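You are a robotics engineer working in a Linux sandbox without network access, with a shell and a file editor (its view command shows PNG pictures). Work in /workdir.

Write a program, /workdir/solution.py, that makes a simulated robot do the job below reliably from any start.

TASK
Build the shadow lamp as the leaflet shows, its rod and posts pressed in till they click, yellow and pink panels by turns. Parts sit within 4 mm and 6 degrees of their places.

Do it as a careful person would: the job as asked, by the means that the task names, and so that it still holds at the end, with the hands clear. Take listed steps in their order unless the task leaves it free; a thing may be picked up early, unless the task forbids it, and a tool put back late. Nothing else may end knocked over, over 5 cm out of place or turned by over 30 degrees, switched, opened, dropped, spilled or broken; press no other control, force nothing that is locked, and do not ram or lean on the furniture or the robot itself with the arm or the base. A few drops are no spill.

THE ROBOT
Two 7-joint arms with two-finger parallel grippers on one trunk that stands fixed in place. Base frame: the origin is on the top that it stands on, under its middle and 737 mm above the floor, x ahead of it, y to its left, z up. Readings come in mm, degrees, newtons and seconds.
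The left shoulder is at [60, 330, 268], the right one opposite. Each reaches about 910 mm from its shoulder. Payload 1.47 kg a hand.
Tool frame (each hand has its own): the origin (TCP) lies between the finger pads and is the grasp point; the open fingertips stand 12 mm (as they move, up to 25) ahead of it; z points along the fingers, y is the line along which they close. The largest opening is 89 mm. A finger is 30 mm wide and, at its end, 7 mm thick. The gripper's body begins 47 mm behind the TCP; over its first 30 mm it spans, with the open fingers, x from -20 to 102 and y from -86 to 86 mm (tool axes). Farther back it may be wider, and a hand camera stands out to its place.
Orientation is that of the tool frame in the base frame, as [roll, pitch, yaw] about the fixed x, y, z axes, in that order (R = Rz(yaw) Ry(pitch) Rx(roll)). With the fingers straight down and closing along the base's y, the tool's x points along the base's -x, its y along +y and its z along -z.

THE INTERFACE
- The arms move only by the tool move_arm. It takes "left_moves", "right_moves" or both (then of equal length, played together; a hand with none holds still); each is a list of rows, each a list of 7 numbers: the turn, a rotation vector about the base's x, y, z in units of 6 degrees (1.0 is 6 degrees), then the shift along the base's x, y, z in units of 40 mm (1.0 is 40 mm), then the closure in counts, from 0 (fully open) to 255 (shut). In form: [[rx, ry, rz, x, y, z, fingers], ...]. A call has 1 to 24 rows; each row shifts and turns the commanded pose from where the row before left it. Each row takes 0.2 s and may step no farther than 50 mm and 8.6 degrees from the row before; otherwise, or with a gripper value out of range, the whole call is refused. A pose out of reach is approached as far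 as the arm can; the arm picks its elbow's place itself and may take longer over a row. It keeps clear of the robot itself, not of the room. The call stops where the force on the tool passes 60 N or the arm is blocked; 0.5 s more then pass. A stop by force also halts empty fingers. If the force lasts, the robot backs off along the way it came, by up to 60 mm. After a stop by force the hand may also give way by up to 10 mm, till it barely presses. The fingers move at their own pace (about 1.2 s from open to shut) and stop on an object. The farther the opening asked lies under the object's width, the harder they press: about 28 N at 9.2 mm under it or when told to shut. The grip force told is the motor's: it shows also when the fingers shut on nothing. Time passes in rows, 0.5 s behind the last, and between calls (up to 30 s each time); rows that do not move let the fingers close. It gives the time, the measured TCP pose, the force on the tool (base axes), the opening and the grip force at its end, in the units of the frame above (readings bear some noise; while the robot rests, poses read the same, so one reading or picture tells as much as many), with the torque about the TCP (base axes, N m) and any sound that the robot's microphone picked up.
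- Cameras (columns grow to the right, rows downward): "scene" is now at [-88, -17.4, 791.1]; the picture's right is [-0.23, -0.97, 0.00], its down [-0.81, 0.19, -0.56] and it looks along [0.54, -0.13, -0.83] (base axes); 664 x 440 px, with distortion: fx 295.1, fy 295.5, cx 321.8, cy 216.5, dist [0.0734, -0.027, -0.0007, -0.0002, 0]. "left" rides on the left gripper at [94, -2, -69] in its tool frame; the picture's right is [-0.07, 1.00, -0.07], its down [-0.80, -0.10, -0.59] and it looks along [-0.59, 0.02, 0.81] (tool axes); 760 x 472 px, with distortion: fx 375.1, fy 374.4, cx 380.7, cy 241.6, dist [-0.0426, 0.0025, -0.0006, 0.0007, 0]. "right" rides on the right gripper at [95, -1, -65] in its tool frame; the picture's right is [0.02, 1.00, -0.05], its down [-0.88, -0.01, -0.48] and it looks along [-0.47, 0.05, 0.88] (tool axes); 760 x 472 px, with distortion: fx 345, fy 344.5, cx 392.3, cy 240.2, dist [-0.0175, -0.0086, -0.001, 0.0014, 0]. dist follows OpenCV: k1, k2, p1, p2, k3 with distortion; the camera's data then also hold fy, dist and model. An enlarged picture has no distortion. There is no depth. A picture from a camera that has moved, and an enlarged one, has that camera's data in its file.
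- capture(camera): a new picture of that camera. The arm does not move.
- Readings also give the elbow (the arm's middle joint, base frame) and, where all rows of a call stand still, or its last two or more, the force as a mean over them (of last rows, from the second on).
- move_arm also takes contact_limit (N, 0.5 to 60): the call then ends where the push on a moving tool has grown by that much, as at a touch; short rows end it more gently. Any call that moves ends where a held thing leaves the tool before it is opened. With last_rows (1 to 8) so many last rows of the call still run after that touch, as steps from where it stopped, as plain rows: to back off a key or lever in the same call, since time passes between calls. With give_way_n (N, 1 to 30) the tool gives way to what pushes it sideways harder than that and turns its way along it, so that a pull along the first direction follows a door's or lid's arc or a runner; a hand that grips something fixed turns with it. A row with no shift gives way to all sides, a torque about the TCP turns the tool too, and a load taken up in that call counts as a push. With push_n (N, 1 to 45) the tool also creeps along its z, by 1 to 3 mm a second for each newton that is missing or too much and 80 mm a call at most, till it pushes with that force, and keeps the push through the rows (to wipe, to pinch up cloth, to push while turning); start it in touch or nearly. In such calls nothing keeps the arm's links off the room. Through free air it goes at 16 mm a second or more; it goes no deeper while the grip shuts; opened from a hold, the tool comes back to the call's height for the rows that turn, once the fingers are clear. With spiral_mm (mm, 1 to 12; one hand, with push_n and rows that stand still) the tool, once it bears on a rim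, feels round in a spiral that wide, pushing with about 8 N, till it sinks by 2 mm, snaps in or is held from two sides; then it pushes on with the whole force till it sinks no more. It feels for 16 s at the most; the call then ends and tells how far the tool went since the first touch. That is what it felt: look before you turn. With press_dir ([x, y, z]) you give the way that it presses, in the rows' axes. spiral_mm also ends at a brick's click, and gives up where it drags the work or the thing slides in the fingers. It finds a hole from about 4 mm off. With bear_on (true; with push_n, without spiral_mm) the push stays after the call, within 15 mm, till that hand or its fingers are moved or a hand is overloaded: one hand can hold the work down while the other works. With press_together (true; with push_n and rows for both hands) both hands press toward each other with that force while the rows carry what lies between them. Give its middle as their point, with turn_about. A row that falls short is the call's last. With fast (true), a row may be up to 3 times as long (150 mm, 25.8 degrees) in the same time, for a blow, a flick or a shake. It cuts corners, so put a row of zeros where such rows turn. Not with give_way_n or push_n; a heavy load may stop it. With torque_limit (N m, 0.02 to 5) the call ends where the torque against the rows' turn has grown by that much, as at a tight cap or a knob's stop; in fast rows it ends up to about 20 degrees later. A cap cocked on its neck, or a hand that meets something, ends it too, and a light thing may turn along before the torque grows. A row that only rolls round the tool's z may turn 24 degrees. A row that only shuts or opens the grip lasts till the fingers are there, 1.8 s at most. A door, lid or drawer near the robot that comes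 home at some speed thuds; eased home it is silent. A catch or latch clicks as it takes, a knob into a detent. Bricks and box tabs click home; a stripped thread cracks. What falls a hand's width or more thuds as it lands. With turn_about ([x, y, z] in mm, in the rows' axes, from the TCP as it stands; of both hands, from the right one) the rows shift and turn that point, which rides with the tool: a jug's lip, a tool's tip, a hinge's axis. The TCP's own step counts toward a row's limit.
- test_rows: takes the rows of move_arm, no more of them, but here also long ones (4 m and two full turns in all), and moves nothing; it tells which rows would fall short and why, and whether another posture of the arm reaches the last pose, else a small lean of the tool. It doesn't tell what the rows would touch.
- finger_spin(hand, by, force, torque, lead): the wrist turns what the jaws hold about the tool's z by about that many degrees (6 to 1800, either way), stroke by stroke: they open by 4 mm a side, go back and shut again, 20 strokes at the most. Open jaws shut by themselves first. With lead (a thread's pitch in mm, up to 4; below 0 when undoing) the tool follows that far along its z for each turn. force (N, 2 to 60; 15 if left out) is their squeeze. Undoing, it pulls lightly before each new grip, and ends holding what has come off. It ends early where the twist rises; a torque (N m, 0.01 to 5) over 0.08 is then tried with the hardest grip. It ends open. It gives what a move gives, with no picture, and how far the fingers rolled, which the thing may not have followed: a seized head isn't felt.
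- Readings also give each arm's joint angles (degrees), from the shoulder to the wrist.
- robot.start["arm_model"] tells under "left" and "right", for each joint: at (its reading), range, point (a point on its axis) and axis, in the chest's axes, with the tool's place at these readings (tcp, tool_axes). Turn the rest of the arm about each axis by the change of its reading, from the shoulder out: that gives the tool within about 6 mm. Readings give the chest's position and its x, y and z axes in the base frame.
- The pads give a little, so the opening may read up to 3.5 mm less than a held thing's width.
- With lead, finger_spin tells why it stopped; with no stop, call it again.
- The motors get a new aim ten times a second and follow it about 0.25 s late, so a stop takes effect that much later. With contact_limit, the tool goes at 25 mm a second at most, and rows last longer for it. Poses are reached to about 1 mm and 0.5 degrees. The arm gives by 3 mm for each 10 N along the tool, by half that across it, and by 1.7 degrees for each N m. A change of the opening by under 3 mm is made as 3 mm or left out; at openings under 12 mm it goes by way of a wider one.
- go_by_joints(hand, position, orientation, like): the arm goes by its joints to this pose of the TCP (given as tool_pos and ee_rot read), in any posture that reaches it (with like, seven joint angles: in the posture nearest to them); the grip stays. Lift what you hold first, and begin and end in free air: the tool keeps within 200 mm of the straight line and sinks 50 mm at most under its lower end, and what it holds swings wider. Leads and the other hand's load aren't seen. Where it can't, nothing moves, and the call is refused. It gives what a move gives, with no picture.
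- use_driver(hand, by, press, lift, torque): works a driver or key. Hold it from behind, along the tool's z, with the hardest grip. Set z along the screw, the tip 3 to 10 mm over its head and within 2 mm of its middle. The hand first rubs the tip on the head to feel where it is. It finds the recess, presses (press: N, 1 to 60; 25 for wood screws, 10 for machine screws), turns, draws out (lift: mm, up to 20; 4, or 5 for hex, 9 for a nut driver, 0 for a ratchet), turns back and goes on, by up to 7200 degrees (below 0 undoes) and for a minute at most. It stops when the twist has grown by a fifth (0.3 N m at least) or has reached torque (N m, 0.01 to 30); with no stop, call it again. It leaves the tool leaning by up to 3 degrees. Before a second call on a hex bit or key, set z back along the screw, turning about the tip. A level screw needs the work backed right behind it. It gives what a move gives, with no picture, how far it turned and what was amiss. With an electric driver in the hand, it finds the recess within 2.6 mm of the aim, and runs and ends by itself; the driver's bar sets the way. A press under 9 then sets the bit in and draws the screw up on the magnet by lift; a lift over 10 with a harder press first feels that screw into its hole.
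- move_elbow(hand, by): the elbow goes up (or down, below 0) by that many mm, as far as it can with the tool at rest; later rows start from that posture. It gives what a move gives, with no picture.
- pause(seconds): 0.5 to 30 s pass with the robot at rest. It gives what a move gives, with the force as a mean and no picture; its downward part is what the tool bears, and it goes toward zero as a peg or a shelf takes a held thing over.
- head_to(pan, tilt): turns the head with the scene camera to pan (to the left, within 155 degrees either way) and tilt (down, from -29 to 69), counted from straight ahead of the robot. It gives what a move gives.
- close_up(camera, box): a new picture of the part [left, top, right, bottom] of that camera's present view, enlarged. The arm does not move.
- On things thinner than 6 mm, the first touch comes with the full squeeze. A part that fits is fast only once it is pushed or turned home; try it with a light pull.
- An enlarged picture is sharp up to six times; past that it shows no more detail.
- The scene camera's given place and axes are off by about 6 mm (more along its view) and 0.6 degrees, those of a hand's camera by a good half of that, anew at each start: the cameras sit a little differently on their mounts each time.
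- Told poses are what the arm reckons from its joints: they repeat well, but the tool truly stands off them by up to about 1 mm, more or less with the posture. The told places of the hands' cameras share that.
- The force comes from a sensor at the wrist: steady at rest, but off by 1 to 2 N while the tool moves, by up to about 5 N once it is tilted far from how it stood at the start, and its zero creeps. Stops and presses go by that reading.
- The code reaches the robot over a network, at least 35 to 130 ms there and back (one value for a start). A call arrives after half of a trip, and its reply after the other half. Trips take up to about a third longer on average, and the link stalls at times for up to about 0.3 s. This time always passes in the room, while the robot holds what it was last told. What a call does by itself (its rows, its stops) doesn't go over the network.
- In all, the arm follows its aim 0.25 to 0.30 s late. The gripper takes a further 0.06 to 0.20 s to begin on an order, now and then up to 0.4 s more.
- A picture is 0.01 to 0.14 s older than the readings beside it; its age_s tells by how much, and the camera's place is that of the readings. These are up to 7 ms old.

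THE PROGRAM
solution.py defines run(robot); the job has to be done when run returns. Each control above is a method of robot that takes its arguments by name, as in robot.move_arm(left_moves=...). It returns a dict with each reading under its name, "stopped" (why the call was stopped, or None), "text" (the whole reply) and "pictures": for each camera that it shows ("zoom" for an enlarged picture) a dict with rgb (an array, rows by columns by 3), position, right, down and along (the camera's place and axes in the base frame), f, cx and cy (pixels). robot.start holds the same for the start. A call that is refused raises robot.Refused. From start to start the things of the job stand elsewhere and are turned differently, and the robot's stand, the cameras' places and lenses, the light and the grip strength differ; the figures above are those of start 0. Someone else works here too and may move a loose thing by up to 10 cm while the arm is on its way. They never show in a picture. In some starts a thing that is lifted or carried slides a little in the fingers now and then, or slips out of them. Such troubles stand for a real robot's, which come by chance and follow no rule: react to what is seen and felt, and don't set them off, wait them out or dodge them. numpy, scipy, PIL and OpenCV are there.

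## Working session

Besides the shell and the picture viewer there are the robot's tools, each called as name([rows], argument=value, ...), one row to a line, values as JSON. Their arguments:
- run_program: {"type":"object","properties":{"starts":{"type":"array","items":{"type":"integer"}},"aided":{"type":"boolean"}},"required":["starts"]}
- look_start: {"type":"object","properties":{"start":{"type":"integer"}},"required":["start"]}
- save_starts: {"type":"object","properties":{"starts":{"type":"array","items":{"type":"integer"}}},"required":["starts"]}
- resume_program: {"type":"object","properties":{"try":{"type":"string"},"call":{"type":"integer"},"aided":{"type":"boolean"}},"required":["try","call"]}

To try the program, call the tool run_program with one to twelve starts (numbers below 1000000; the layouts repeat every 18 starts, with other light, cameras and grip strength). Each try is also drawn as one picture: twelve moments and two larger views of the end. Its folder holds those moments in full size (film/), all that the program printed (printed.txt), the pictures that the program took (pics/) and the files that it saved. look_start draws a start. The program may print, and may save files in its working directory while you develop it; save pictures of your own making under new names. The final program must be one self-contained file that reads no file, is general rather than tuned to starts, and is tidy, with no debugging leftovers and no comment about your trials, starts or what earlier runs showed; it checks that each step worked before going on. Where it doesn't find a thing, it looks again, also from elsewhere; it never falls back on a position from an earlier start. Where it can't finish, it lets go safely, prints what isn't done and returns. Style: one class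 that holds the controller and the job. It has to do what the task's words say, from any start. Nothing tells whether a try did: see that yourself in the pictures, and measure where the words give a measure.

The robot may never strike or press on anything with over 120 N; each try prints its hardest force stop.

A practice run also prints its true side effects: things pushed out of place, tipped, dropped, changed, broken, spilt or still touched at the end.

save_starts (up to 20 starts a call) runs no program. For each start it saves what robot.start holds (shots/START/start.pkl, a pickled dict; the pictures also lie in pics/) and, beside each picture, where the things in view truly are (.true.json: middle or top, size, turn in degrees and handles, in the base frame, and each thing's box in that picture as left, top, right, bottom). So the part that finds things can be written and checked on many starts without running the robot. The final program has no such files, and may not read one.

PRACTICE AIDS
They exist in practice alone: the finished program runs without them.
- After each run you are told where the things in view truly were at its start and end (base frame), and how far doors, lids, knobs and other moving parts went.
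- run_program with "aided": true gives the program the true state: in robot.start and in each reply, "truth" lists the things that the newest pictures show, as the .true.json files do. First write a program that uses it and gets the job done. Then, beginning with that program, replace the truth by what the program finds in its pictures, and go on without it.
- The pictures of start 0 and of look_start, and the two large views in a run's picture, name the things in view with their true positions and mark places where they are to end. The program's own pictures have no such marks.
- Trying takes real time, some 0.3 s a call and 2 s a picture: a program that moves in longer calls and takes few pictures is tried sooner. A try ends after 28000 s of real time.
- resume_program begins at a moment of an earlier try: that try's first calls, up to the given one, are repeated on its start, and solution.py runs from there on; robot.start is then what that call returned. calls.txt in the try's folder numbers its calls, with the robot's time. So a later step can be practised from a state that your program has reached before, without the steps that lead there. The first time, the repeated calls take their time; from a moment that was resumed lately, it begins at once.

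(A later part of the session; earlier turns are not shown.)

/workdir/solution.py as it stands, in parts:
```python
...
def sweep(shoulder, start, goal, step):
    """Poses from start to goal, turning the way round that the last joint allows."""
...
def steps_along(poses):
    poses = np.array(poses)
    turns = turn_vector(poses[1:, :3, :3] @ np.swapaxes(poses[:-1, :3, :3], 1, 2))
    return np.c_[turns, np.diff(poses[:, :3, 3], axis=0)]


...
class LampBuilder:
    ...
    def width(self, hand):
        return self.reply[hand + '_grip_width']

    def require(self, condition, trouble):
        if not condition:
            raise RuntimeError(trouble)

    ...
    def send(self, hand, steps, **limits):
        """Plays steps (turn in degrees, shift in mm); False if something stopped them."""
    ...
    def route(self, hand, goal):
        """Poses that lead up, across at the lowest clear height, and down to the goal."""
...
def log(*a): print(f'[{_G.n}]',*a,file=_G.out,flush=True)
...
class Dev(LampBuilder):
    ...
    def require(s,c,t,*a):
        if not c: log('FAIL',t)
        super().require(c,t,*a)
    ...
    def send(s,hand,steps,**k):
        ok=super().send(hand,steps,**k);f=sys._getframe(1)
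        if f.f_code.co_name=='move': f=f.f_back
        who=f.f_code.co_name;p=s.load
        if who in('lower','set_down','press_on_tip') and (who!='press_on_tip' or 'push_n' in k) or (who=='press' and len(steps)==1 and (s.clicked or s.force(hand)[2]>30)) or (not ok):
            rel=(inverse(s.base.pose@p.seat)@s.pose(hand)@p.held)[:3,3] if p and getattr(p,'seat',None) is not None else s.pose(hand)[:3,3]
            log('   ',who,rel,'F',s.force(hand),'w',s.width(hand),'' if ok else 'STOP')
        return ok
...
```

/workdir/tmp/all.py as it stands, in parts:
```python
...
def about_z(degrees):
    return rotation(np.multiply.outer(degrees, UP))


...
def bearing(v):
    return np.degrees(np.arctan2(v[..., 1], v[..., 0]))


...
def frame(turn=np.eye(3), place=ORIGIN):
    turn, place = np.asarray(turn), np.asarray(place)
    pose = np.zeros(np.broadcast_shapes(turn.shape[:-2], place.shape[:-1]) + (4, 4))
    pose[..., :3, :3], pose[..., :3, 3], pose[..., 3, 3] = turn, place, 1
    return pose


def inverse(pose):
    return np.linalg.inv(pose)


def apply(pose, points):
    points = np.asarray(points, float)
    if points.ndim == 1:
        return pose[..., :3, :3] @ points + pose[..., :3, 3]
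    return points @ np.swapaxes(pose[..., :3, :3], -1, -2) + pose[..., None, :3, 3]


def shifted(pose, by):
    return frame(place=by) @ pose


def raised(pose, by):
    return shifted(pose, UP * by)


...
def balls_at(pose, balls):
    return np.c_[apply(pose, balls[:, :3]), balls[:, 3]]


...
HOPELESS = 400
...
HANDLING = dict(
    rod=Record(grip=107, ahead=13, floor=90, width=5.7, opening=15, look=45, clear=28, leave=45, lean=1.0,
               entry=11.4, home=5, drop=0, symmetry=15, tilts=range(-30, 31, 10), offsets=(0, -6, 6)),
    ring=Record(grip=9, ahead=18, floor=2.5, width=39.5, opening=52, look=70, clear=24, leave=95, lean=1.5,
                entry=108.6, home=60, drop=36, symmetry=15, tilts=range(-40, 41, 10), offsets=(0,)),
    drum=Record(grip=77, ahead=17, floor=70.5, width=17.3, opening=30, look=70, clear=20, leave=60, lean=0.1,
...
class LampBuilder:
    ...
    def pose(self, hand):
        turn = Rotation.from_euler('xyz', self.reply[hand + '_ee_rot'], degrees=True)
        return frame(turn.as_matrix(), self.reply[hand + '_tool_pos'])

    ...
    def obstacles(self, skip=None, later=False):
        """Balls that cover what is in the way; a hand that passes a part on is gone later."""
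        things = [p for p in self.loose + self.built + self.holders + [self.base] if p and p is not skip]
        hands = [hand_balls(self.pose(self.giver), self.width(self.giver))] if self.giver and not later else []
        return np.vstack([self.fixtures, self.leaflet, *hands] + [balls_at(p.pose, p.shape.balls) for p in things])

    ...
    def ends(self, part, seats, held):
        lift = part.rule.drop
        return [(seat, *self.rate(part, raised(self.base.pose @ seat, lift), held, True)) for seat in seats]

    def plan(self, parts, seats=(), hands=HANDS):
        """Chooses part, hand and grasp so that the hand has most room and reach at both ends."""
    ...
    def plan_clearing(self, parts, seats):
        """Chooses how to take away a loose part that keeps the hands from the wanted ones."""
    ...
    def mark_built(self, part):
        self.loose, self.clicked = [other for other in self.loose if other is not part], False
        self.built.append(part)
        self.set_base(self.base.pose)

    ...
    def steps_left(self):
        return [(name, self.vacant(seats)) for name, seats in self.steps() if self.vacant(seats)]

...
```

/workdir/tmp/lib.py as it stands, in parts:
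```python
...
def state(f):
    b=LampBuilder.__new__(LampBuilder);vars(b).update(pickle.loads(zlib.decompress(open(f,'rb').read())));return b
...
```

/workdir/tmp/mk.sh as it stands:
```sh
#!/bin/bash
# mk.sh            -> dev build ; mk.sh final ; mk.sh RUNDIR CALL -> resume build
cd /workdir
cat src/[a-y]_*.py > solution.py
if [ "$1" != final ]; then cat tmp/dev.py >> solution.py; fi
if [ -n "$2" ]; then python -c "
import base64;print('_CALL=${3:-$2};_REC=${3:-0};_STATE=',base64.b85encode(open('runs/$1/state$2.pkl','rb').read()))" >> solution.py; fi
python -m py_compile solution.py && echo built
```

```bash
cd /workdir && cat > tmp/t33.py <<'E'
exec(open('tmp/lib.py').read())
np.set_printoptions(precision=0)
L=pickle.load(open('tmp/layouts.pkl','rb'));K=sorted(L)
def load(k):
    b=state(L[k]);B=b.board
    if apply(inverse(B),b.leaflet[:,:3])[:,1].mean()<0: b.board=B@frame(about_z(180))
    for a,x in dict(giver=None,feet=[],surveys=1).items(): vars(b).setdefault(a,x)
    for p in b.loose: p.rule=HANDLING[p.kind]
    return b
def synth(seed):
    R=np.random.default_rng(seed);b=load(R.choice(K));o=load(R.choice(K))
    B=shifted(o.board,np.r_[R.uniform(-20,20,2),0])@frame(about_z(R.uniform(-5,5)));T=B@inverse(b.board)
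    for p in b.loose+b.holders+[b.base]: p.pose=T@p.pose
    b.board=B;b.leaflet=balls_at(T,b.leaflet)
    for kind,pr,rad in(('ring',.7,20),('drum',.2,42)):
        p=[q for q in b.loose if q.kind==kind][0]
        if R.random()<pr:
            O=b.obstacles(p);O=O[O[:,2]<100]
            for _ in range(1000):
                q=apply(B,[R.uniform(-320,320),R.uniform(-160,110),0])
                if (np.linalg.norm(O[:,:2]-q[:2],axis=1)-O[:,3]).min()>rad+12 and all(np.linalg.norm(q-r.pose[:3,3])>100 for r in b.loose if r.kind=='roof'): p.pose=frame(place=q);break
    return b
def simulate(b):
    out=[];cl=0
    while b.steps_left():
        name,seats=b.steps_left()[0];parts=[p for p in b.loose if p.name==name];c=b.plan(parts,seats)
        if c.cost>HOPELESS:
            try: w,c=b.plan_clearing(parts,seats)
            except RuntimeError: return out+[f'STUCK {name} {c.cost:.0f} {apply(inverse(b.board),c.part.pose[:3,3])[:2]} {c.part.pose[:2,3]}']
            out.append(f'clear {c.part.name} for {name} {c.cost:.0f}')
            if c.cost>HOPELESS or cl>4: return out+['STUCK']
            cl+=1;c.part.pose=raised(c.part.pose,-1000);c.part.away=True;continue
        if c.cost>120: out.append(f'{name} {c.cost:.0f}')
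        p=c.part;p.seat=min(b.ends(p,seats,inverse(c.grasp)),key=lambda e:e[2][c.hand].min())[0];b.busy=c.hand;b.mark_built(p)
        for q in b.loose:
            if vars(q).pop('away',0): q.pose=raised(q.pose,1000)
    return out
if __name__=='__main__':
  for seed in range(int(sys.argv[1]),int(sys.argv[2])):
    b=synth(seed);r=[apply(inverse(b.board),p.pose[:3,3])[:2] for p in b.loose if p.kind=='ring'][0];o=simulate(b)
    if o: print(seed,round(bearing(b.board[:3,0])),'ring',r,*o,sep=' | ',flush=True)
E
(timeout 560 python tmp/t33.py 0 40 > tmp/o1.txt 2>&1 & timeout 560 python tmp/t33.py 40 80 > tmp/o2.txt 2>&1; wait); cat tmp/o1.txt tmp/o2.txt | cut -c1-170 | head -40
```

```text
10 | 38 | ring | [162.  63.] | clear pink panel for ring 1
12 | -5 | ring | [ 229. -159.] | pink panel 358
14 | 4 | ring | [138. -34.] | clear yellow panel for ring 3
16 | 46 | ring | [ 227. -148.] | ring 197
21 | 46 | ring | [308. -46.] | ring 215
24 | 86 | ring | [205.  32.] | clear yellow panel for ring 1 | clear yellow panel for ring 2
28 | -5 | ring | [-109.   77.] | STUCK pink panel 639 [333. 120.] [864. -61.]
35 | 88 | ring | [261.  59.] | clear yellow panel for ring 1
42 | 52 | ring | [304.  46.] | ring 138
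49 | 85 | ring | [317. -22.] | clear yellow panel for ring 2
```

```bash
cd /workdir && grep -H -B4 "left the tool" runs/*/log.txt | grep "PLAN\|left the tool" | cut -c1-150 | head -12; cat > tmp/chaos.py <<'E'

# ---- practice only: let parts fall on purpose to exercise the recovery
_Base=Dev
class Dev(_Base):
    def __init__(s,r):
        super().__init__(r);R=_G.R=np.random.default_rng(int(abs(sum(r.start['pictures']['left']['position']))*1000))
        _G.drops={n for n,p in [(0,_P[0]),(1,_P[1]),(2,_P[2]),(3+R.integers(6),_P[3]),(9+R.integers(6),_P[4]),(15,_P[5])] if R.random()<p};log('CHAOS',sorted(map(int,_G.drops)));_G.k=None
    def insert(s,h,p):
        if len(s.built) in _G.drops: _G.drops.discard(len(s.built));_G.k=int(_G.R.integers(1,7))
        return super().insert(h,p)
    def travel(s,h,goal):
        if _G.k is None or not s.load: return super().travel(h,goal)
        k,_G.k=_G.k,None;path=[s.pose(h)]
        for g in s.route(h,goal): path+=list(sweep(s.shoulder[h],path[-1],g,46))
        rows=s.rows(h,steps_along(path))[:k+3]
        for r in rows[k:]: r[6]=int((89.6-s.width(h)-8)/.351)
        s.reply=s.robot.move_arm(**{h+'_moves':rows});s.send(h,np.zeros((4,6)));log('DROPPED',s.load.name,k,s.pose(h)[:3,3])
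        s.require(False,'dropped on purpose')
E
tmp/mk.sh; echo "_P=[.3,.45,.35,.7,.7,.6]" >> solution.py; cat tmp/chaos.py >> solution.py; python -m py_compile solution.py
```

```text
runs/014_start2/log.txt-[432] PLAN yellow panel [697.7 -27.2   3.5] right tilt 15 spin -29 gap 40.0 reach 69 0s t=552 real=658
runs/014_start2/log.txt:[444]   ev stopped in row 5 (right hand): the held thing left the tool; the commanded pose is now the measured one | None
runs/015_start7/log.txt:[263]   ev stopped in row 6 (left hand): the held thing left the tool; the commanded pose is now the measured one | thud
runs/017_start9/log.txt-[190] PLAN ring [ 438.7 -175.5   10.9] left tilt 1 spin -49 gap 13.8 reach 87 0s t=308 real=321
runs/017_start9/log.txt:[205]   ev stopped in row 1 (left hand): the held thing left the tool; the commanded pose is now the measured one | None
runs/019_start7/log.txt-[510] PLAN yellow panel [629.8 150.2   9.9] left tilt -5 spin -112 gap 23.8 reach 86 0s t=607 real=808
runs/019_start7/log.txt:[527]   ev stopped in row 4 (left hand): the held thing left the tool; the commanded pose is now the measured one | None
runs/019_start7/log.txt-[607] PLAN yellow panel [697.3 203.9  10.2] left tilt 5 spin 55 gap 22.8 reach 67 0s t=740 real=959
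runs/019_start7/log.txt:[621]   ev stopped in row 4 (left hand): the held thing left the tool; the commanded pose is now the measured one | None
runs/024_start0/log.txt-[506] PLAN yellow panel  [ 788.4 -111.5    1.8] right tilt 20 spin -3 gap 37.1 reach 44 cost 41 t=625 real=866
runs/024_start0/log.txt:[520]   ev stopped in row 4 (right hand): the held thing left the tool; the commanded pose is now the measured one | None
runs/024_start27/log.txt-[535] PLAN pink panel  [522.9 340.8  10.6] left tilt -10 spin 33 gap 40.0 reach 107 cost 30 t=652 real=919
built
```

run_program(starts=[49,50,51,52,53,54,55,56,57,58,59,60], aided=true)

```text
start 49: the program ran to its end; ended at 1974 s after 1208 calls; force stops 4, the hardest at 92 N; side effects: none; picture: runs/031_start49/film.png
truly, at the start (base frame, mm): white light ring middle [768.0, -309.0, 18.0], turned -73.0 degrees; shadow drum middle [583.0, -268.0, 49.0], turned 62.0 degrees; yellow lamp panel middle [781.0, -265.0, 74.0], turned 175.0 degrees; pink lamp panel middle [718.0, -232.0, 74.0], turned 167.0 degrees; yellow lamp panel middle [708.0, -137.0, 74.0], turned 169.0 degrees; pink lamp panel middle [797.0, -137.0, 74.0], turned 164.0 degrees; yellow lamp panel middle [771.0, -39.0, 74.0], turned -161.0 degrees; pink lamp panel middle [695.0, -39.0, 74.0], turned 177.0 degrees; lamp roof middle [263.0, -103.0, 35.0], turned 47.0 degrees; brass pivot rod middle [391.0, -199.0, 66.0], turned 48.0 degrees; bamboo post middle [229.0, -265.0, 84.0], turned 43.0 degrees; bamboo post middle [286.0, -288.0, 84.0], turned -103.0 degrees; bamboo post middle [348.0, -273.0, 84.0], turned -6.0 degrees; bamboo post middle [215.0, -205.0, 84.0], turned -179.0 degrees; bamboo post middle [246.0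, -244.0, 84.0], turned 87.0 degrees; bamboo post middle [344.0, -231.0, 84.0], turned -81.0 degrees
truly, at the end (base frame, mm): white light ring middle [509.0, -139.0, 41.0], turned -61.0 degrees; shadow drum middle [508.0, -139.0, 108.0], turned 93.0 degrees; yellow lamp panel middle [781.0, -265.0, 74.0], turned 175.0 degrees; pink lamp panel middle [718.0, -232.0, 74.0], turned 167.0 degrees; yellow lamp panel middle [708.0, -137.0, 74.0], turned 169.0 degrees; pink lamp panel middle [797.0, -137.0, 74.0], turned 164.0 degrees; yellow lamp panel middle [771.0, -39.0, 74.0], turned -161.0 degrees; pink lamp panel middle [695.0, -39.0, 74.0], turned 177.0 degrees; lamp roof middle [263.0, -103.0, 35.0], turned 47.0 degrees; brass pivot rod middle [508.0, -139.0, 78.0], turned -27.0 degrees; bamboo post middle [473.0, -202.0, 96.0], turned 74.0 degrees; bamboo post middle [581.0, -138.0, 96.0], turned -102.0 degrees; bamboo post middle [471.0, -76.0, 96.0], turned 11.0 degrees; bamboo post middle [435.0, -140.0, 96.0], turned -163.0 degrees; bamboo post middle [544.0, -75.0, 96.0], turned 103.0 degrees; bamboo post middle [300.0, -227.0, 13.0], turned 57.0 degrees
Not done: 1 x post, 3 x yellow panel, 3 x pink panel, 1 x roof (the arm was stopped on its way).
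built 8 fails 15 real 2408

start 50: the program ran to its end; ended at 1338 s after 990 calls; force stops 0; side effects: none; picture: runs/031_start50/film.png
truly, at the start (base frame, mm): white light ring middle [439.0, -166.0, 19.0], turned -114.0 degrees; shadow drum middle [556.0, 14.0, 53.0], turned 20.0 degrees; yellow lamp panel middle [440.0, 256.0, 79.0], turned -117.0 degrees; pink lamp panel middle [505.0, 191.0, 79.0], turned -133.0 degrees; yellow lamp panel middle [640.0, 186.0, 79.0], turned -111.0 degrees; pink lamp panel middle [511.0, 329.0, 79.0], turned -128.0 degrees; yellow lamp panel middle [567.0, 259.0, 79.0], turned -113.0 degrees; pink lamp panel middle [589.0, 116.0, 79.0], turned -140.0 degrees; lamp roof middle [182.0, -187.0, 37.0], turned -94.0 degrees; brass pivot rod middle [328.0, -122.0, 71.0], turned -96.0 degrees; bamboo post middle [287.0, -337.0, 90.0], turned 127.0 degrees; bamboo post middle [361.0, -263.0, 90.0], turned 130.0 degrees; bamboo post middle [382.0, -249.0, 90.0], turned 162.0 degrees; bamboo post middle [256.0, -281.0, 90.0], turned -86.0 degrees; bamboo post middle [295.0, -210.0, 90.0], turned -125.0 degrees; bamboo post middle [359.0, -166.0, 90.0], turned -37.0 degrees
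truly, at the end (base frame, mm): white light ring middle [390.0, 27.0, 43.0], turned -104.0 degrees; shadow drum middle [389.0, 26.0, 116.0], turned 5.0 degrees; yellow lamp panel middle [338.0, 71.0, 91.0], turned -130.0 degrees; pink lamp panel middle [439.0, -16.0, 91.0], turned -130.0 degrees; yellow lamp panel middle [453.0, 50.0, 91.0], turned 110.0 degrees; pink lamp panel middle [401.0, 93.0, 91.0], turned 169.0 degrees; yellow lamp panel middle [378.0, -37.0, 91.0], turned 170.0 degrees; pink lamp panel middle [326.0, 5.0, 91.0], turned 110.0 degrees; lamp roof middle [390.0, 27.0, 199.0], turned -71.0 degrees; bamboo post middle [313.0, 41.0, 102.0], turned -173.0 degrees; bamboo post middle [339.0, -32.0, 102.0], turned 159.0 degrees; bamboo post middle [363.0, 100.0, 102.0], turned -153.0 degrees; bamboo post middle [415.0, -47.0, 102.0], turned -72.0 degrees; bamboo post middle [466.0, 13.0, 102.0], turned -96.0 degrees; bamboo post middle [440.0, 86.0, 102.0], turned -22.0 degrees; leaflet middle [202.0, 197.0, 129.0], turned 51.0 degrees
The lamp is built.
built 16 fails 4 real 1799

start 51: the program ran to its end; ended at 2101 s after 1370 calls; force stops 0; side effects: none; picture: runs/031_start51/film.png
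truly, at the start (base frame, mm): white light ring middle [473.0, -116.0, 19.0], turned -105.0 degrees; shadow drum middle [552.0, -11.0, 51.0], turned -162.0 degrees; yellow lamp panel middle [511.0, 155.0, 76.0], turned -129.0 degrees; pink lamp panel middle [520.0, 298.0, 76.0], turned 56.0 degrees; yellow lamp panel middle [638.0, 153.0, 76.0], turned -119.0 degrees; pink lamp panel middle [458.0, 240.0, 76.0], turned -144.0 degrees; yellow lamp panel middle [585.0, 229.0, 76.0], turned -138.0 degrees; pink lamp panel middle [599.0, 59.0, 76.0], turned -146.0 degrees; lamp roof middle [143.0, -150.0, 36.0], turned -29.0 degrees; brass pivot rod middle [338.0, -94.0, 68.0], turned 170.0 degrees; bamboo post middle [245.0, -314.0, 87.0], turned 166.0 degrees; bamboo post middle [288.0, -234.0, 87.0], turned -97.0 degrees; bamboo post middle [327.0, -214.0, 87.0], turned -102.0 degrees; bamboo post middle [233.0, -245.0, 87.0], turned -7.0 degrees; bamboo post middle [258.0, -187.0, 87.0], turned 88.0 degrees; bamboo post middle [308.0, -161.0, 87.0], turned -13.0 degrees
truly, at the end (base frame, mm): white light ring middle [383.0, 31.0, 42.0], turned -82.0 degrees; shadow drum middle [383.0, 31.0, 111.0], turned -147.0 degrees; yellow lamp panel middle [320.0, 18.0, 88.0], turned -78.0 degrees; pink lamp panel middle [524.0, 301.0, 76.0], turned 56.0 degrees; yellow lamp panel middle [426.0, -17.0, 88.0], turned -138.0 degrees; pink lamp panel middle [380.0, 199.0, 10.0], turned -52.0 degrees; yellow lamp panel middle [507.0, 246.0, 21.0], turned -118.0 degrees; pink lamp panel middle [602.0, 60.0, 76.0], turned -146.0 degrees; lamp roof middle [145.0, -147.0, 36.0], turned -29.0 degrees; bamboo post middle [367.0, 104.0, 98.0], turned -136.0 degrees; bamboo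 post middle [454.0, 8.0, 98.0], turned -76.0 degrees; bamboo post middle [312.0, 53.0, 98.0], turned -73.0 degrees; bamboo post middle [399.0, -42.0, 98.0], turned 22.0 degrees; bamboo post middle [328.0, -19.0, 98.0], turned 102.0 degrees; bamboo post middle [438.0, 81.0, 98.0], turned -43.0 degrees; leaflet middle [289.0, 296.0, 130.0], turned 47.0 degrees
Not done: 1 x yellow panel, 3 x pink panel, 1 x roof (the fingers met something).
built 11 fails 12 real 2610

start 52: the program ran to its end; ended at 2021 s after 1299 calls; force stops 0; side effects: none; picture: runs/031_start52/film.png
truly, at the start (base frame, mm): white light ring middle [655.0, 60.0, 18.0], turned 6.0 degrees; shadow drum middle [553.0, 1.0, 50.0], turned -2.0 degrees; yellow lamp panel middle [611.0, 143.0, 76.0], turned -133.0 degrees; pink lamp panel middle [506.0, 242.0, 76.0], turned -135.0 degrees; yellow lamp panel middle [570.0, 165.0, 76.0], turned -129.0 degrees; pink lamp panel middle [608.0, 260.0, 76.0], turned 46.0 degrees; yellow lamp panel middle [568.0, 310.0, 76.0], turned 47.0 degrees; pink lamp panel middle [699.0, 213.0, 76.0], turned -147.0 degrees; lamp roof middle [201.0, -66.0, 35.0], turned -17.0 degrees; brass pivot rod middle [374.0, -96.0, 67.0], turned -128.0 degrees; bamboo post middle [290.0, -267.0, 86.0], turned 116.0 degrees; bamboo post middle [371.0, -210.0, 86.0], turned -28.0 degrees; bamboo post middle [398.0, -177.0, 86.0], turned 14.0 degrees; bamboo post middle [252.0, -250.0, 86.0], turned 151.0 degrees; bamboo post middle [306.0, -162.0, 86.0], turned 133.0 degrees; bamboo post middle [363.0, -118.0, 86.0], turned -161.0 degrees
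truly, at the end (base frame, mm): white light ring middle [417.0, 58.0, 41.0], turned -64.0 degrees; shadow drum middle [418.0, 57.0, 111.0], turned -17.0 degrees; yellow lamp panel middle [355.0, 40.0, 87.0], turned 106.0 degrees; pink lamp panel middle [369.0, 104.0, 87.0], turned -134.0 degrees; yellow lamp panel middle [464.0, 12.0, 87.0], turned -134.0 degrees; pink lamp panel middle [479.0, 75.0, 87.0], turned -74.0 degrees; yellow lamp panel middle [433.0, 120.0, 87.0], turned -14.0 degrees; pink lamp panel middle [402.0, -3.0, 87.0], turned 166.0 degrees; lamp roof middle [418.0, 57.0, 191.0], turned -14.0 degrees; brass pivot rod middle [417.0, 57.0, 79.0], turned -63.0 degrees; bamboo post middle [469.0, 111.0, 98.0], turned 161.0 degrees; bamboo post middle [397.0, 129.0, 98.0], turned 57.0 degrees; bamboo post middle [345.0, 75.0, 98.0], turned 46.0 degrees; bamboo post middle [366.0, 3.0, 98.0], turned 167.0 degrees; bamboo post middle [438.0, -14.0, 98.0], turned 149.0 degrees; bamboo post middle [490.0, 39.0, 98.0], turned -131.0 degrees
The lamp is built.
built 16 fails 8 real 2498

start 53: the program ran to its end; ended at 2663 s after 1625 calls; force stops 0; side effects: none; picture: runs/031_start53/film.png
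truly, at the start (base frame, mm): white light ring middle [684.0, -316.0, 14.0], turned -64.0 degrees; shadow drum middle [619.0, -262.0, 47.0], turned -154.0 degrees; yellow lamp panel middle [834.0, -240.0, 73.0], turned -2.0 degrees; pink lamp panel middle [729.0, -121.0, 73.0], turned 173.0 degrees; yellow lamp panel middle [837.0, -57.0, 73.0], turned -176.0 degrees; pink lamp panel middle [823.0, -155.0, 73.0], turned 167.0 degrees; yellow lamp panel middle [736.0, -237.0, 73.0], turned 178.0 degrees; pink lamp panel middle [755.0, -27.0, 73.0], turned 4.0 degrees; lamp roof middle [280.0, -65.0, 32.0], turned 57.0 degrees; brass pivot rod middle [397.0, -183.0, 65.0], turned 60.0 degrees; bamboo post middle [242.0, -276.0, 84.0], turned -83.0 degrees; bamboo post middle [272.0, -259.0, 84.0], turned -85.0 degrees; bamboo post middle [330.0, -273.0, 84.0], turned 57.0 degrees; bamboo post middle [226.0, -208.0, 84.0], turned -136.0 degrees; bamboo post middle [290.0, -210.0, 84.0], turned 124.0 degrees; bamboo post middle [372.0, -208.0, 84.0], turned -137.0 degrees
truly, at the end (base frame, mm): white light ring middle [542.0, -124.0, 38.0], turned -47.0 degrees; shadow drum middle [543.0, -124.0, 109.0], turned -126.0 degrees; yellow lamp panel middle [598.0, -160.0, 85.0], turned 58.0 degrees; pink lamp panel middle [487.0, -89.0, 85.0], turned -122.0 degrees; yellow lamp panel middle [485.0, -156.0, 85.0], turned -62.0 degrees; pink lamp panel middle [820.0, -234.0, 25.0], turned 179.0 degrees; yellow lamp panel middle [546.0, -58.0, 85.0], turned 178.0 degrees; pink lamp panel middle [541.0, -190.0, 85.0], turned -2.0 degrees; lamp roof middle [280.0, -65.0, 32.0], turned 57.0 degrees; bamboo post middle [583.0, -59.0, 96.0], turned -57.0 degrees; bamboo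 post middle [502.0, -189.0, 96.0], turned -99.0 degrees; bamboo post middle [507.0, -57.0, 96.0], turned 72.0 degrees; bamboo post middle [466.0, -122.0, 96.0], turned -121.0 degrees; bamboo post middle [579.0, -192.0, 96.0], turned 109.0 degrees; bamboo post middle [619.0, -127.0, 96.0], turned -151.0 degrees
Not done: 1 x pink panel, 1 x roof (no hand can get at it).
built 14 fails 17 real 3162

start 54: the program ran to its end; ended at 1036 s after 809 calls; force stops 0; side effects: none; picture: runs/031_start54/film.png
truly, at the start (base frame, mm): white light ring middle [448.0, -225.0, 14.0], turned 96.0 degrees; shadow drum middle [547.0, -206.0, 46.0], turned 70.0 degrees; yellow lamp panel middle [672.0, -26.0, 71.0], turned -172.0 degrees; pink lamp panel middle [673.0, 36.0, 71.0], turned 180.0 degrees; yellow lamp panel middle [786.0, -111.0, 71.0], turned -165.0 degrees; pink lamp panel middle [763.0, 39.0, 71.0], turned -175.0 degrees; yellow lamp panel middle [688.0, -115.0, 71.0], turned 1.0 degrees; pink lamp panel middle [776.0, -32.0, 71.0], turned 7.0 degrees; lamp roof middle [238.0, -66.0, 31.0], turned 112.0 degrees; brass pivot rod middle [373.0, -126.0, 63.0], turned 97.0 degrees; bamboo post middle [193.0, -246.0, 81.0], turned 77.0 degrees; bamboo post middle [270.0, -229.0, 81.0], turned 36.0 degrees; bamboo post middle [317.0, -240.0, 81.0], turned 126.0 degrees; bamboo post middle [183.0, -186.0, 81.0], turned 152.0 degrees; bamboo post middle [284.0, -177.0, 81.0], turned 93.0 degrees; bamboo post middle [314.0, -179.0, 81.0], turned -37.0 degrees
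truly, at the end (base frame, mm): white light ring middle [492.0, -54.0, 37.0], turned 110.0 degrees; shadow drum middle [493.0, -55.0, 106.0], turned 86.0 degrees; yellow lamp panel middle [434.0, -29.0, 82.0], turned -113.0 degrees; pink lamp panel middle [485.0, 7.0, 82.0], turned -173.0 degrees; yellow lamp panel middle [543.0, -16.0, 82.0], turned 127.0 degrees; pink lamp panel middle [442.0, -93.0, 82.0], turned 127.0 degrees; yellow lamp panel middle [501.0, -118.0, 82.0], turned 7.0 degrees; pink lamp panel middle [552.0, -80.0, 82.0], turned 67.0 degrees; lamp roof middle [493.0, -55.0, 185.0], turned 127.0 degrees; brass pivot rod middle [493.0, -55.0, 74.0], turned 110.0 degrees; bamboo post middle [420.0, -64.0, 93.0], turned 78.0 degrees; bamboo post middle [521.0, 13.0, 93.0], turned 80.0 degrees; bamboo post middle [448.0, 4.0, 93.0], turned 59.0 degrees; bamboo post middle [566.0, -45.0, 93.0], turned -164.0 degrees; bamboo post middle [537.0, -113.0, 93.0], turned -18.0 degrees; bamboo post middle [464.0, -123.0, 93.0], turned -23.0 degrees
The lamp is built.
built 16 fails 1 real 1437

start 55: the program ran to its end; ended at 1333 s after 963 calls; force stops 0; side effects: none; picture: runs/031_start55/film.png
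truly, at the start (base frame, mm): white light ring middle [470.0, -126.0, 17.0], turned -130.0 degrees; shadow drum middle [572.0, -11.0, 49.0], turned 70.0 degrees; yellow lamp panel middle [524.0, 185.0, 74.0], turned -126.0 degrees; pink lamp panel middle [453.0, 238.0, 74.0], turned -129.0 degrees; yellow lamp panel middle [514.0, 317.0, 74.0], turned -120.0 degrees; pink lamp panel middle [673.0, 207.0, 74.0], turned -126.0 degrees; yellow lamp panel middle [601.0, 226.0, 74.0], turned -133.0 degrees; pink lamp panel middle [621.0, 95.0, 74.0], turned -133.0 degrees; lamp roof middle [193.0, -205.0, 34.0], turned 138.0 degrees; brass pivot rod middle [357.0, -113.0, 66.0], turned -7.0 degrees; bamboo post middle [323.0, -310.0, 85.0], turned 87.0 degrees; bamboo post middle [352.0, -250.0, 85.0], turned 24.0 degrees; bamboo post middle [393.0, -212.0, 85.0], turned -120.0 degrees; bamboo post middle [292.0, -237.0, 85.0], turned -20.0 degrees; bamboo post middle [329.0, -216.0, 85.0], turned 176.0 degrees; bamboo post middle [347.0, -153.0, 85.0], turned 92.0 degrees
truly, at the end (base frame, mm): white light ring middle [412.0, 28.0, 40.0], turned -145.0 degrees; shadow drum middle [411.0, 28.0, 109.0], turned 81.0 degrees; yellow lamp panel middle [461.0, -12.0, 86.0], turned -128.0 degrees; pink lamp panel middle [401.0, -36.0, 86.0], turned 172.0 degrees; yellow lamp panel middle [352.0, 4.0, 86.0], turned 111.0 degrees; pink lamp panel middle [471.0, 52.0, 86.0], turned 111.0 degrees; yellow lamp panel middle [421.0, 91.0, 86.0], turned 171.0 degrees; pink lamp panel middle [361.0, 68.0, 86.0], turned -129.0 degrees; lamp roof middle [412.0, 28.0, 188.0], turned 171.0 degrees; brass pivot rod middle [411.0, 28.0, 78.0], turned 30.0 degrees; bamboo post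 middle [338.0, 39.0, 96.0], turned 145.0 degrees; bamboo post middle [485.0, 17.0, 96.0], turned 54.0 degrees; bamboo post middle [438.0, -41.0, 96.0], turned -105.0 degrees; bamboo post middle [365.0, -30.0, 96.0], turned -5.0 degrees; bamboo post middle [384.0, 97.0, 96.0], turned 39.0 degrees; bamboo post middle [457.0, 86.0, 96.0], turned 97.0 degrees
The lamp is built.
built 16 fails 4 real 1744

start 56: the program ran to its end; ended at 2254 s after 1432 calls; force stops 0; side effects: none; picture: runs/031_start56/film.png
truly, at the start (base frame, mm): white light ring middle [486.0, -297.0, 14.0], turned 109.0 degrees; shadow drum middle [608.0, -259.0, 46.0], turned 18.0 degrees; yellow lamp panel middle [699.0, -28.0, 71.0], turned -178.0 degrees; pink lamp panel middle [702.0, -124.0, 71.0], turned -178.0 degrees; yellow lamp panel middle [706.0, -219.0, 71.0], turned -178.0 degrees; pink lamp panel middle [783.0, -36.0, 71.0], turned -174.0 degrees; yellow lamp panel middle [790.0, -99.0, 71.0], turned -161.0 degrees; pink lamp panel middle [787.0, -236.0, 71.0], turned -170.0 degrees; lamp roof middle [244.0, -107.0, 31.0], turned -108.0 degrees; brass pivot rod middle [368.0, -175.0, 63.0], turned -121.0 degrees; bamboo post middle [223.0, -292.0, 82.0], turned -21.0 degrees; bamboo post middle [250.0, -291.0, 82.0], turned 77.0 degrees; bamboo post middle [330.0, -254.0, 82.0], turned -139.0 degrees; bamboo post middle [216.0, -206.0, 82.0], turned -122.0 degrees; bamboo post middle [247.0, -219.0, 82.0], turned -178.0 degrees; bamboo post middle [354.0, -203.0, 82.0], turned -13.0 degrees
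truly, at the end (base frame, mm): white light ring middle [510.0, -121.0, 37.0], turned 119.0 degrees; shadow drum middle [511.0, -122.0, 106.0], turned 48.0 degrees; yellow lamp panel middle [509.0, -57.0, 83.0], turned -178.0 degrees; pink lamp panel middle [514.0, -184.0, 83.0], turned -178.0 degrees; yellow lamp panel middle [568.0, -151.0, 83.0], turned -118.0 degrees; pink lamp panel middle [565.0, -87.0, 83.0], turned 122.0 degrees; yellow lamp panel middle [458.0, -155.0, 83.0], turned 122.0 degrees; pink lamp panel middle [454.0, -91.0, 83.0], turned -118.0 degrees; lamp roof middle [511.0, -122.0, 186.0], turned -118.0 degrees; bamboo post middle [476.0, -188.0, 94.0], turned 9.0 degrees; bamboo post middle [471.0, -59.0, 94.0], turned 107.0 degrees; bamboo post middle [551.0, -185.0, 94.0], turned -139.0 degrees; bamboo post middle [436.0, -125.0, 94.0], turned -107.0 degrees; bamboo post middle [585.0, -119.0, 94.0], turned 170.0 degrees; bamboo post middle [545.0, -56.0, 94.0], turned 19.0 degrees
The lamp is built.
built 16 fails 11 real 2690

start 57: the program ran to its end; ended at 1411 s after 953 calls; force stops 0; side effects: none; picture: runs/031_start57/film.png
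truly, at the start (base frame, mm): white light ring middle [397.0, -316.0, 20.0], turned 150.0 degrees; shadow drum middle [534.0, -320.0, 52.0], turned -63.0 degrees; yellow lamp panel middle [705.0, -75.0, 77.0], turned 178.0 degrees; pink lamp panel middle [700.0, -147.0, 77.0], turned -180.0 degrees; yellow lamp panel middle [699.0, -251.0, 77.0], turned -9.0 degrees; pink lamp panel middle [796.0, -98.0, 77.0], turned 166.0 degrees; yellow lamp panel middle [802.0, -153.0, 77.0], turned 177.0 degrees; pink lamp panel middle [798.0, -240.0, 77.0], turned 163.0 degrees; lamp roof middle [263.0, -130.0, 37.0], turned -7.0 degrees; brass pivot rod middle [407.0, -205.0, 69.0], turned 38.0 degrees; bamboo post middle [182.0, -284.0, 87.0], turned 103.0 degrees; bamboo post middle [243.0, -279.0, 87.0], turned 98.0 degrees; bamboo post middle [329.0, -268.0, 87.0], turned -43.0 degrees; bamboo post middle [227.0, -233.0, 87.0], turned -173.0 degrees; bamboo post middle [286.0, -228.0, 87.0], turned 15.0 degrees; bamboo post middle [309.0, -250.0, 87.0], turned 18.0 degrees
truly, at the end (base frame, mm): white light ring middle [512.0, -151.0, 43.0], turned 135.0 degrees; shadow drum middle [512.0, -151.0, 111.0], turned -48.0 degrees; yellow lamp panel middle [457.0, -117.0, 88.0], turned -122.0 degrees; pink lamp panel middle [700.0, -147.0, 77.0], turned -180.0 degrees; yellow lamp panel middle [509.0, -215.0, 88.0], turned -2.0 degrees; pink lamp panel middle [796.0, -98.0, 77.0], turned 166.0 degrees; yellow lamp panel middle [919.0, -143.0, 31.0], turned 75.0 degrees; pink lamp panel middle [798.0, -240.0, 77.0], turned 163.0 degrees; lamp roof middle [263.0, -130.0, 37.0], turned -7.0 degrees; brass pivot rod middle [512.0, -151.0, 80.0], turned 57.0 degrees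; bamboo post middle [473.0, -214.0, 99.0], turned 58.0 degrees; bamboo post middle [547.0, -217.0, 99.0], turned 92.0 degrees; bamboo post middle [586.0, -154.0, 99.0], turned -14.0 degrees; bamboo post middle [438.0, -149.0, 99.0], turned -157.0 degrees; bamboo post middle [477.0, -86.0, 99.0], turned 15.0 degrees; bamboo post middle [551.0, -88.0, 99.0], turned 73.0 degrees
Not done: 1 x yellow panel, 3 x pink panel, 1 x roof (it was not found).
built 11 fails 10 real 1919

start 58: the program ran to its end; ended at 1303 s after 848 calls; force stops 0; side effects: sl roof is still touched; picture: runs/031_start58/film.png
truly, at the start (base frame, mm): white light ring middle [664.0, 375.0, 14.0], turned 127.0 degrees; shadow drum middle [640.0, 172.0, 45.0], turned -16.0 degrees; yellow lamp panel middle [377.0, 378.0, 70.0], turned -89.0 degrees; pink lamp panel middle [482.0, 386.0, 70.0], turned -101.0 degrees; yellow lamp panel middle [518.0, 467.0, 70.0], turned 96.0 degrees; pink lamp panel middle [602.0, 366.0, 70.0], turned 78.0 degrees; yellow lamp panel middle [388.0, 482.0, 70.0], turned -92.0 degrees; pink lamp panel middle [612.0, 439.0, 70.0], turned -88.0 degrees; lamp roof middle [422.0, -62.0, 31.0], turned -28.0 degrees; brass pivot rod middle [498.0, 43.0, 62.0], turned 11.0 degrees; bamboo post middle [607.0, -100.0, 80.0], turned 91.0 degrees; bamboo post middle [575.0, -57.0, 80.0], turned 24.0 degrees; bamboo post middle [581.0, -10.0, 80.0], turned 58.0 degrees; bamboo post middle [519.0, -129.0, 80.0], turned -86.0 degrees; bamboo post middle [543.0, -40.0, 80.0], turned 130.0 degrees; bamboo post middle [539.0, -13.0, 80.0], turned -159.0 degrees
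truly, at the end (base frame, mm): white light ring middle [471.0, 187.0, 37.0], turned 97.0 degrees; shadow drum middle [472.0, 187.0, 104.0], turned -16.0 degrees; yellow lamp panel middle [377.0, 378.0, 70.0], turned -89.0 degrees; pink lamp panel middle [482.0, 386.0, 70.0], turned -101.0 degrees; yellow lamp panel middle [518.0, 467.0, 70.0], turned 96.0 degrees; pink lamp panel middle [602.0, 366.0, 70.0], turned 78.0 degrees; yellow lamp panel middle [388.0, 482.0, 70.0], turned -92.0 degrees; pink lamp panel middle [613.0, 440.0, 70.0], turned -88.0 degrees; lamp roof middle [304.0, -444.0, 370.0], turned -85.0 degrees; bamboo post middle [466.0, 115.0, 92.0], turned 108.0 degrees; bamboo post middle [478.0, 259.0, 92.0], turned 54.0 degrees; bamboo post middle [537.0, 218.0, 92.0], turned 44.0 degrees; bamboo post middle [531.0, 146.0, 92.0], turned -71.0 degrees; bamboo post middle [412.0, 228.0, 92.0], turned 159.0 degrees; bamboo post middle [502.0, -105.0, 9.0], turned -174.0 degrees; leaflet middle [220.0, 239.0, 126.0], turned 87.0 degrees
Not done: 1 x post, 3 x yellow panel, 3 x pink panel, 1 x roof (there is no room to put it down).
The roof could not be put down (there is no room to put it down).
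The roof could not be put down (there is no room to put it down).
The roof could not be put down (there is no room to put it down).
built 8 fails 14 real 1819

start 59: the program ran to its end; ended at 1233 s after 917 calls; force stops 0; side effects: none; picture: runs/031_start59/film.png
truly, at the start (base frame, mm): white light ring middle [568.0, 3.0, 18.0], turned 18.0 degrees; shadow drum middle [601.0, 228.0, 50.0], turned 81.0 degrees; yellow lamp panel middle [428.0, 350.0, 76.0], turned -95.0 degrees; pink lamp panel middle [583.0, 331.0, 76.0], turned 74.0 degrees; yellow lamp panel middle [514.0, 338.0, 76.0], turned 73.0 degrees; pink lamp panel middle [496.0, 450.0, 76.0], turned 81.0 degrees; yellow lamp panel middle [410.0, 477.0, 76.0], turned 67.0 degrees; pink lamp panel middle [635.0, 432.0, 76.0], turned -88.0 degrees; lamp roof middle [411.0, -144.0, 36.0], turned 51.0 degrees; brass pivot rod middle [509.0, 43.0, 68.0], turned 20.0 degrees; bamboo post middle [599.0, -144.0, 86.0], turned -26.0 degrees; bamboo post middle [603.0, -79.0, 86.0], turned -94.0 degrees; bamboo post middle [597.0, -58.0, 86.0], turned -135.0 degrees; bamboo post middle [519.0, -132.0, 86.0], turned 114.0 degrees; bamboo post middle [540.0, -105.0, 86.0], turned 108.0 degrees; bamboo post middle [542.0, -30.0, 86.0], turned 92.0 degrees
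truly, at the end (base frame, mm): white light ring middle [472.0, 162.0, 41.0], turned -93.0 degrees; shadow drum middle [473.0, 161.0, 111.0], turned 80.0 degrees; yellow lamp panel middle [408.0, 170.0, 87.0], turned -97.0 degrees; pink lamp panel middle [447.0, 221.0, 87.0], turned 23.0 degrees; yellow lamp panel middle [512.0, 212.0, 87.0], turned -37.0 degrees; pink lamp panel middle [433.0, 110.0, 87.0], turned -37.0 degrees; yellow lamp panel middle [498.0, 102.0, 87.0], turned 23.0 degrees; pink lamp panel middle [536.0, 152.0, 87.0], turned -97.0 degrees; lamp roof middle [473.0, 161.0, 191.0], turned 83.0 degrees; brass pivot rod middle [472.0, 161.0, 79.0], turned 17.0 degrees; bamboo post middle [463.0, 87.0, 98.0], turned -12.0 degrees; bamboo post middle [481.0, 235.0, 98.0], turned 19.0 degrees; bamboo post middle [541.0, 190.0, 98.0], turned 150.0 degrees; bamboo post middle [413.0, 206.0, 98.0], turned 143.0 degrees; bamboo post middle [404.0, 132.0, 98.0], turned 144.0 degrees; bamboo post middle [532.0, 116.0, 98.0], turned 106.0 degrees
The lamp is built.
built 16 fails 3 real 1729

start 60: the program ran to its end; ended at 845 s after 479 calls; force stops 0; side effects: sl lamp on the floor; picture: runs/031_start60/film.png
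truly, at the start (base frame, mm): white light ring middle [742.0, 87.0, 16.0], turned 27.0 degrees; shadow drum middle [580.0, 14.0, 52.0], turned 8.0 degrees; yellow lamp panel middle [578.0, 195.0, 78.0], turned 41.0 degrees; pink lamp panel middle [530.0, 257.0, 78.0], turned 45.0 degrees; yellow lamp panel middle [653.0, 108.0, 78.0], turned -127.0 degrees; pink lamp panel middle [601.0, 321.0, 78.0], turned -149.0 degrees; yellow lamp panel middle [664.0, 253.0, 78.0], turned -141.0 degrees; pink lamp panel middle [723.0, 179.0, 78.0], turned -136.0 degrees; lamp roof middle [214.0, -60.0, 38.0], turned 95.0 degrees; brass pivot rod middle [371.0, -79.0, 70.0], turned 177.0 degrees; bamboo post middle [276.0, -239.0, 88.0], turned -154.0 degrees; bamboo post middle [330.0, -177.0, 88.0], turned 152.0 degrees; bamboo post middle [396.0, -135.0, 88.0], turned -132.0 degrees; bamboo post middle [254.0, -178.0, 88.0], turned -136.0 degrees; bamboo post middle [290.0, -141.0, 88.0], turned -126.0 degrees; bamboo post middle [329.0, -113.0, 88.0], turned 30.0 degrees
truly, at the end (base frame, mm): white light ring middle [924.0, -807.0, -721.0], turned -92.0 degrees; shadow drum middle [352.0, -36.0, 52.0], turned -103.0 degrees; yellow lamp panel middle [578.0, 195.0, 78.0], turned 41.0 degrees; pink lamp panel middle [531.0, 257.0, 78.0], turned 45.0 degrees; yellow lamp panel middle [653.0, 108.0, 78.0], turned -127.0 degrees; pink lamp panel middle [601.0, 321.0, 78.0], turned -149.0 degrees; yellow lamp panel middle [664.0, 253.0, 78.0], turned -141.0 degrees; pink lamp panel middle [723.0, 179.0, 78.0], turned -136.0 degrees; lamp roof middle [214.0, -60.0, 38.0], turned 95.0 degrees; brass pivot rod middle [428.0, 76.0, 81.0], turned -151.0 degrees; bamboo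 post middle [277.0, -239.0, 88.0], turned -154.0 degrees; bamboo post middle [330.0, -178.0, 88.0], turned 152.0 degrees; bamboo post middle [396.0, -135.0, 88.0], turned -132.0 degrees; bamboo post middle [254.0, -178.0, 88.0], turned -136.0 degrees; bamboo post middle [291.0, -141.0, 88.0], turned -126.0 degrees; bamboo post middle [329.0, -113.0, 88.0], turned 30.0 degrees
Not done: 1 x ring, 1 x drum, 6 x post, 3 x yellow panel, 3 x pink panel, 1 x roof (it was not found).
built 1 fails 9 real 1020
```

```bash
cd /workdir && cat > tmp/brief.py <<'E'
import sys,glob,re
for f in sorted(glob.glob(f'runs/{sys.argv[1]}_start*/log.txt')):
    o=[]
    for l in open(f):
        if 'DROPPED' in l: o.append('\n   '+' '.join(l.split('[')[1].replace('DROPPED','DROP').split()))
        elif 'FAIL' in l: o.append(l.split()[0][1:-1]+':'+'_'.join(l.split()[-2:]))
        elif 'SIDE' in l: o.append('S'+re.search(r'cost (\d+)',l)[1])
        elif 'SETDOWN' in l: o.append('SET'+l.split()[2])
        elif 'passed its limit' in l: o.append('FORCE'+re.search(r'at (\d+) N',l)[1])
    print(f[9:-8],*o)
E
python tmp/brief.py 031 | cut -c1-330
```

```text
start49 
   89] DROP rod 3 89:on_purpose S190 
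   237] DROP ring 1 237:on_purpose 
   354] DROP post 3 354:on_purpose S62 646:reach_there S64 FORCE71 652:its_way 727:not_found S76 FORCE73 789:its_way 881:not_found 954:not_found S83 1051:reach_there S85 1058:it_was S88 FORCE72 1137:its_way S92 1200:reach_there S107 FORCE92 1206:its_way 1206:its_way
start50 
   78] DROP rod 1 78:on_purpose SETpost S42 
   272] DROP drum 5 272:on_purpose 
   773] DROP pink panel 1 773:on_purpose 
   896] DROP roof 3 896:on_purpose
start51 
   128] DROP ring 4 128:on_purpose 
   397] DROP post 2 397:on_purpose 
   600] DROP yellow panel 5 600:on_purpose S41 S44 783:missed_it S214 867:met_something S237 949:missed_it S269 1035:met_something S292 1118:met_something S315 1201:missed_it S339 1286:met_something S362 1368:met_something 1368:met_something
start52 
   86] DROP rod 5 86:on_purpose S63 158:met_something S71 234:met_something S161 318:met_something S213 
   460] DROP ring 5 460:on_purpose 
   540] DROP drum 5 540:on_purpose 
   819] DROP post 3 819:on_purpose S6 
   1134] DROP pink panel 1 1134:on_purpose
start53 
   132] DROP ring 4 132:on_purpose 
   501] DROP post 6 501:on_purpose 
   672] DROP yellow panel 5 672:on_purpose 729:not_found 785:not_found 845:not_found SETpink S393 995:it_was 1085:at_it S6 1213:at_it 1269:at_it 1327:at_it 1385:at_it 1443:at_it 1507:at_it 1565:at_it 1623:at_it 1623:at_it
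start54 
   177] DROP post 6 177:on_purpose S37 S60
start55 
   134] DROP ring 4 134:on_purpose 
   220] DROP drum 5 220:on_purpose 
   476] DROP post 6 476:on_purpose S37 
   738] DROP pink panel 4 738:on_purpose S32
start56 
   90] DROP rod 3 90:on_purpose S103 160:met_something S75 232:met_something S101 305:met_something S84 375:met_something S63 449:met_something S87 518:met_something S199 
   660] DROP ring 1 660:on_purpose 
   782] DROP post 3 782:on_purpose 
   1115] DROP yellow panel 1 1115:on_purpose 
   1332] DROP roof 6 1332:on_purpose
start57 
   397] DROP post 2 397:on_purpose 
   605] DROP yellow panel 5 605:on_purpose 649:not_found 692:not_found 749:at_it 790:not_found 848:at_it 904:at_it 951:not_found 951:not_found
start58 
   150] DROP ring 5 150:on_purpose 
   461] DROP post 4 461:on_purpose S323 588:met_something S260 707:met_something 792:it_down 803:it_down 814:it_down 825:it_down 836:it_down 846:it_down 846:it_down 846:it_down 846:it_down 846:it_down
start59 
   435] DROP post 5 435:on_purpose 509:not_found S11 
   825] DROP roof 2 825:on_purpose
start60 
   135] DROP ring 4 135:on_purpose 179:not_found 223:not_found 277:not_found SETdrum 348:it_was 391:not_found 436:not_found 477:not_found 477:not_found
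```

```bash
cd /workdir && awk '/^\[(64[0-9]|65[0-3]|78[4-9]|120[0-6])\]/' runs/031_start49/log.txt | cut -c1-200 | head -40; sed -n '643,653p' runs/031_start49/calls.txt | tr '\n' ';'; ls runs/031_start49/film | tr '\n' ' '
```

```text
[643] REFUSED go_by_joints it found no way there; nothing moved
[646] FAIL the arm does not reach there
[646]   at [234.6 176.6 108.5] err [  2.3  -5.2   0.5 263.9 150.2  25.4] J [ 79  42  29  62 -85 143  91] w 18.9
[646] PLAN post SIDE [323.1 114.7 133. ] left tilt 85 spin -110 gap 24.8 reach 66 cost 64 t=955 real=1261
[652]   ev stopped in row 8 (left hand): the force on the tool passed its limit at 71 N (the readings are from after the  | None
[652]     travel [336.6 211.5 276.7] F [-0.1 -0.6  4.8] w 18.9 STOP
[652] FAIL the arm was stopped on its way
[652]   at [335.3 211.5 102.3] err [  0.    3.6   2.2 173.8  -5.7 -13.7] J [  41  -16  -66  149   57   97 -144] w 18.9
[652] RECOVER
[789]   ev stopped in row 8 (left hand): the force on the tool passed its limit at 73 N (the readings are from after the  | None
[789]     travel [413.4 173.2 280.7] F [0.9 0.  4.5] w 15.0 STOP
[789] FAIL the arm was stopped on its way
[789]   at [413.2 174.8 106.9] err [ -0.6   0.7   1.2 159.9 -67.7   8.6] J [ -17   34   17   97   47  126 -162] w 15.0
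[789] RECOVER
[1200] FAIL the arm does not reach there
[1200]   at [259.4 122.3 102.5] err [  0.4   0.2  -0.1 225.1  85.8 -26.2] J [ 85  53   7  47 -63 146 104] w 18.9
[1200] PLAN post SIDE [325.5 112.1 134.1] left tilt 78 spin -121 gap 18.8 reach 46 cost 107 t=1957 real=2396
[1206]   ev stopped in row 8 (left hand): the force on the tool passed its limit at 92 N (the readings are from after the  | None
[1206]     travel [368.8 206.9 274.8] F [-0.2 -1.3  4.3] w 17.8 STOP
[1206] FAIL the arm was stopped on its way
[1206]   at [368.2 207.3 117.1] err [  0.4   4.    3.7 154.3 -28.8 -15.1] J [  28   13  -48  129   60  121 -165] w 17.8
[1206] FAIL the arm was stopped on its way
[1206] Traceback (most recent call last):
643 952.3 s move_arm;644 954.2 s move_arm;645 955.1 s move_arm;646 957.6 s move_arm;647 958.4 s move_arm;648 960.8 s go_by_joints;649 961.7 s move_arm;650 965.3 s go_by_joints;651 967.4 s move_arm;652 968.6 s move_arm;653 969.8 s move_arm;00_0s.png 01_43s.png 02_89s.png 03_174s.png 04_298s.png 05_456s.png 06_705s.png 07_870s.png 08_1076s.png 09_1337s.png 10_1648s.png 11_1974s.png 
```

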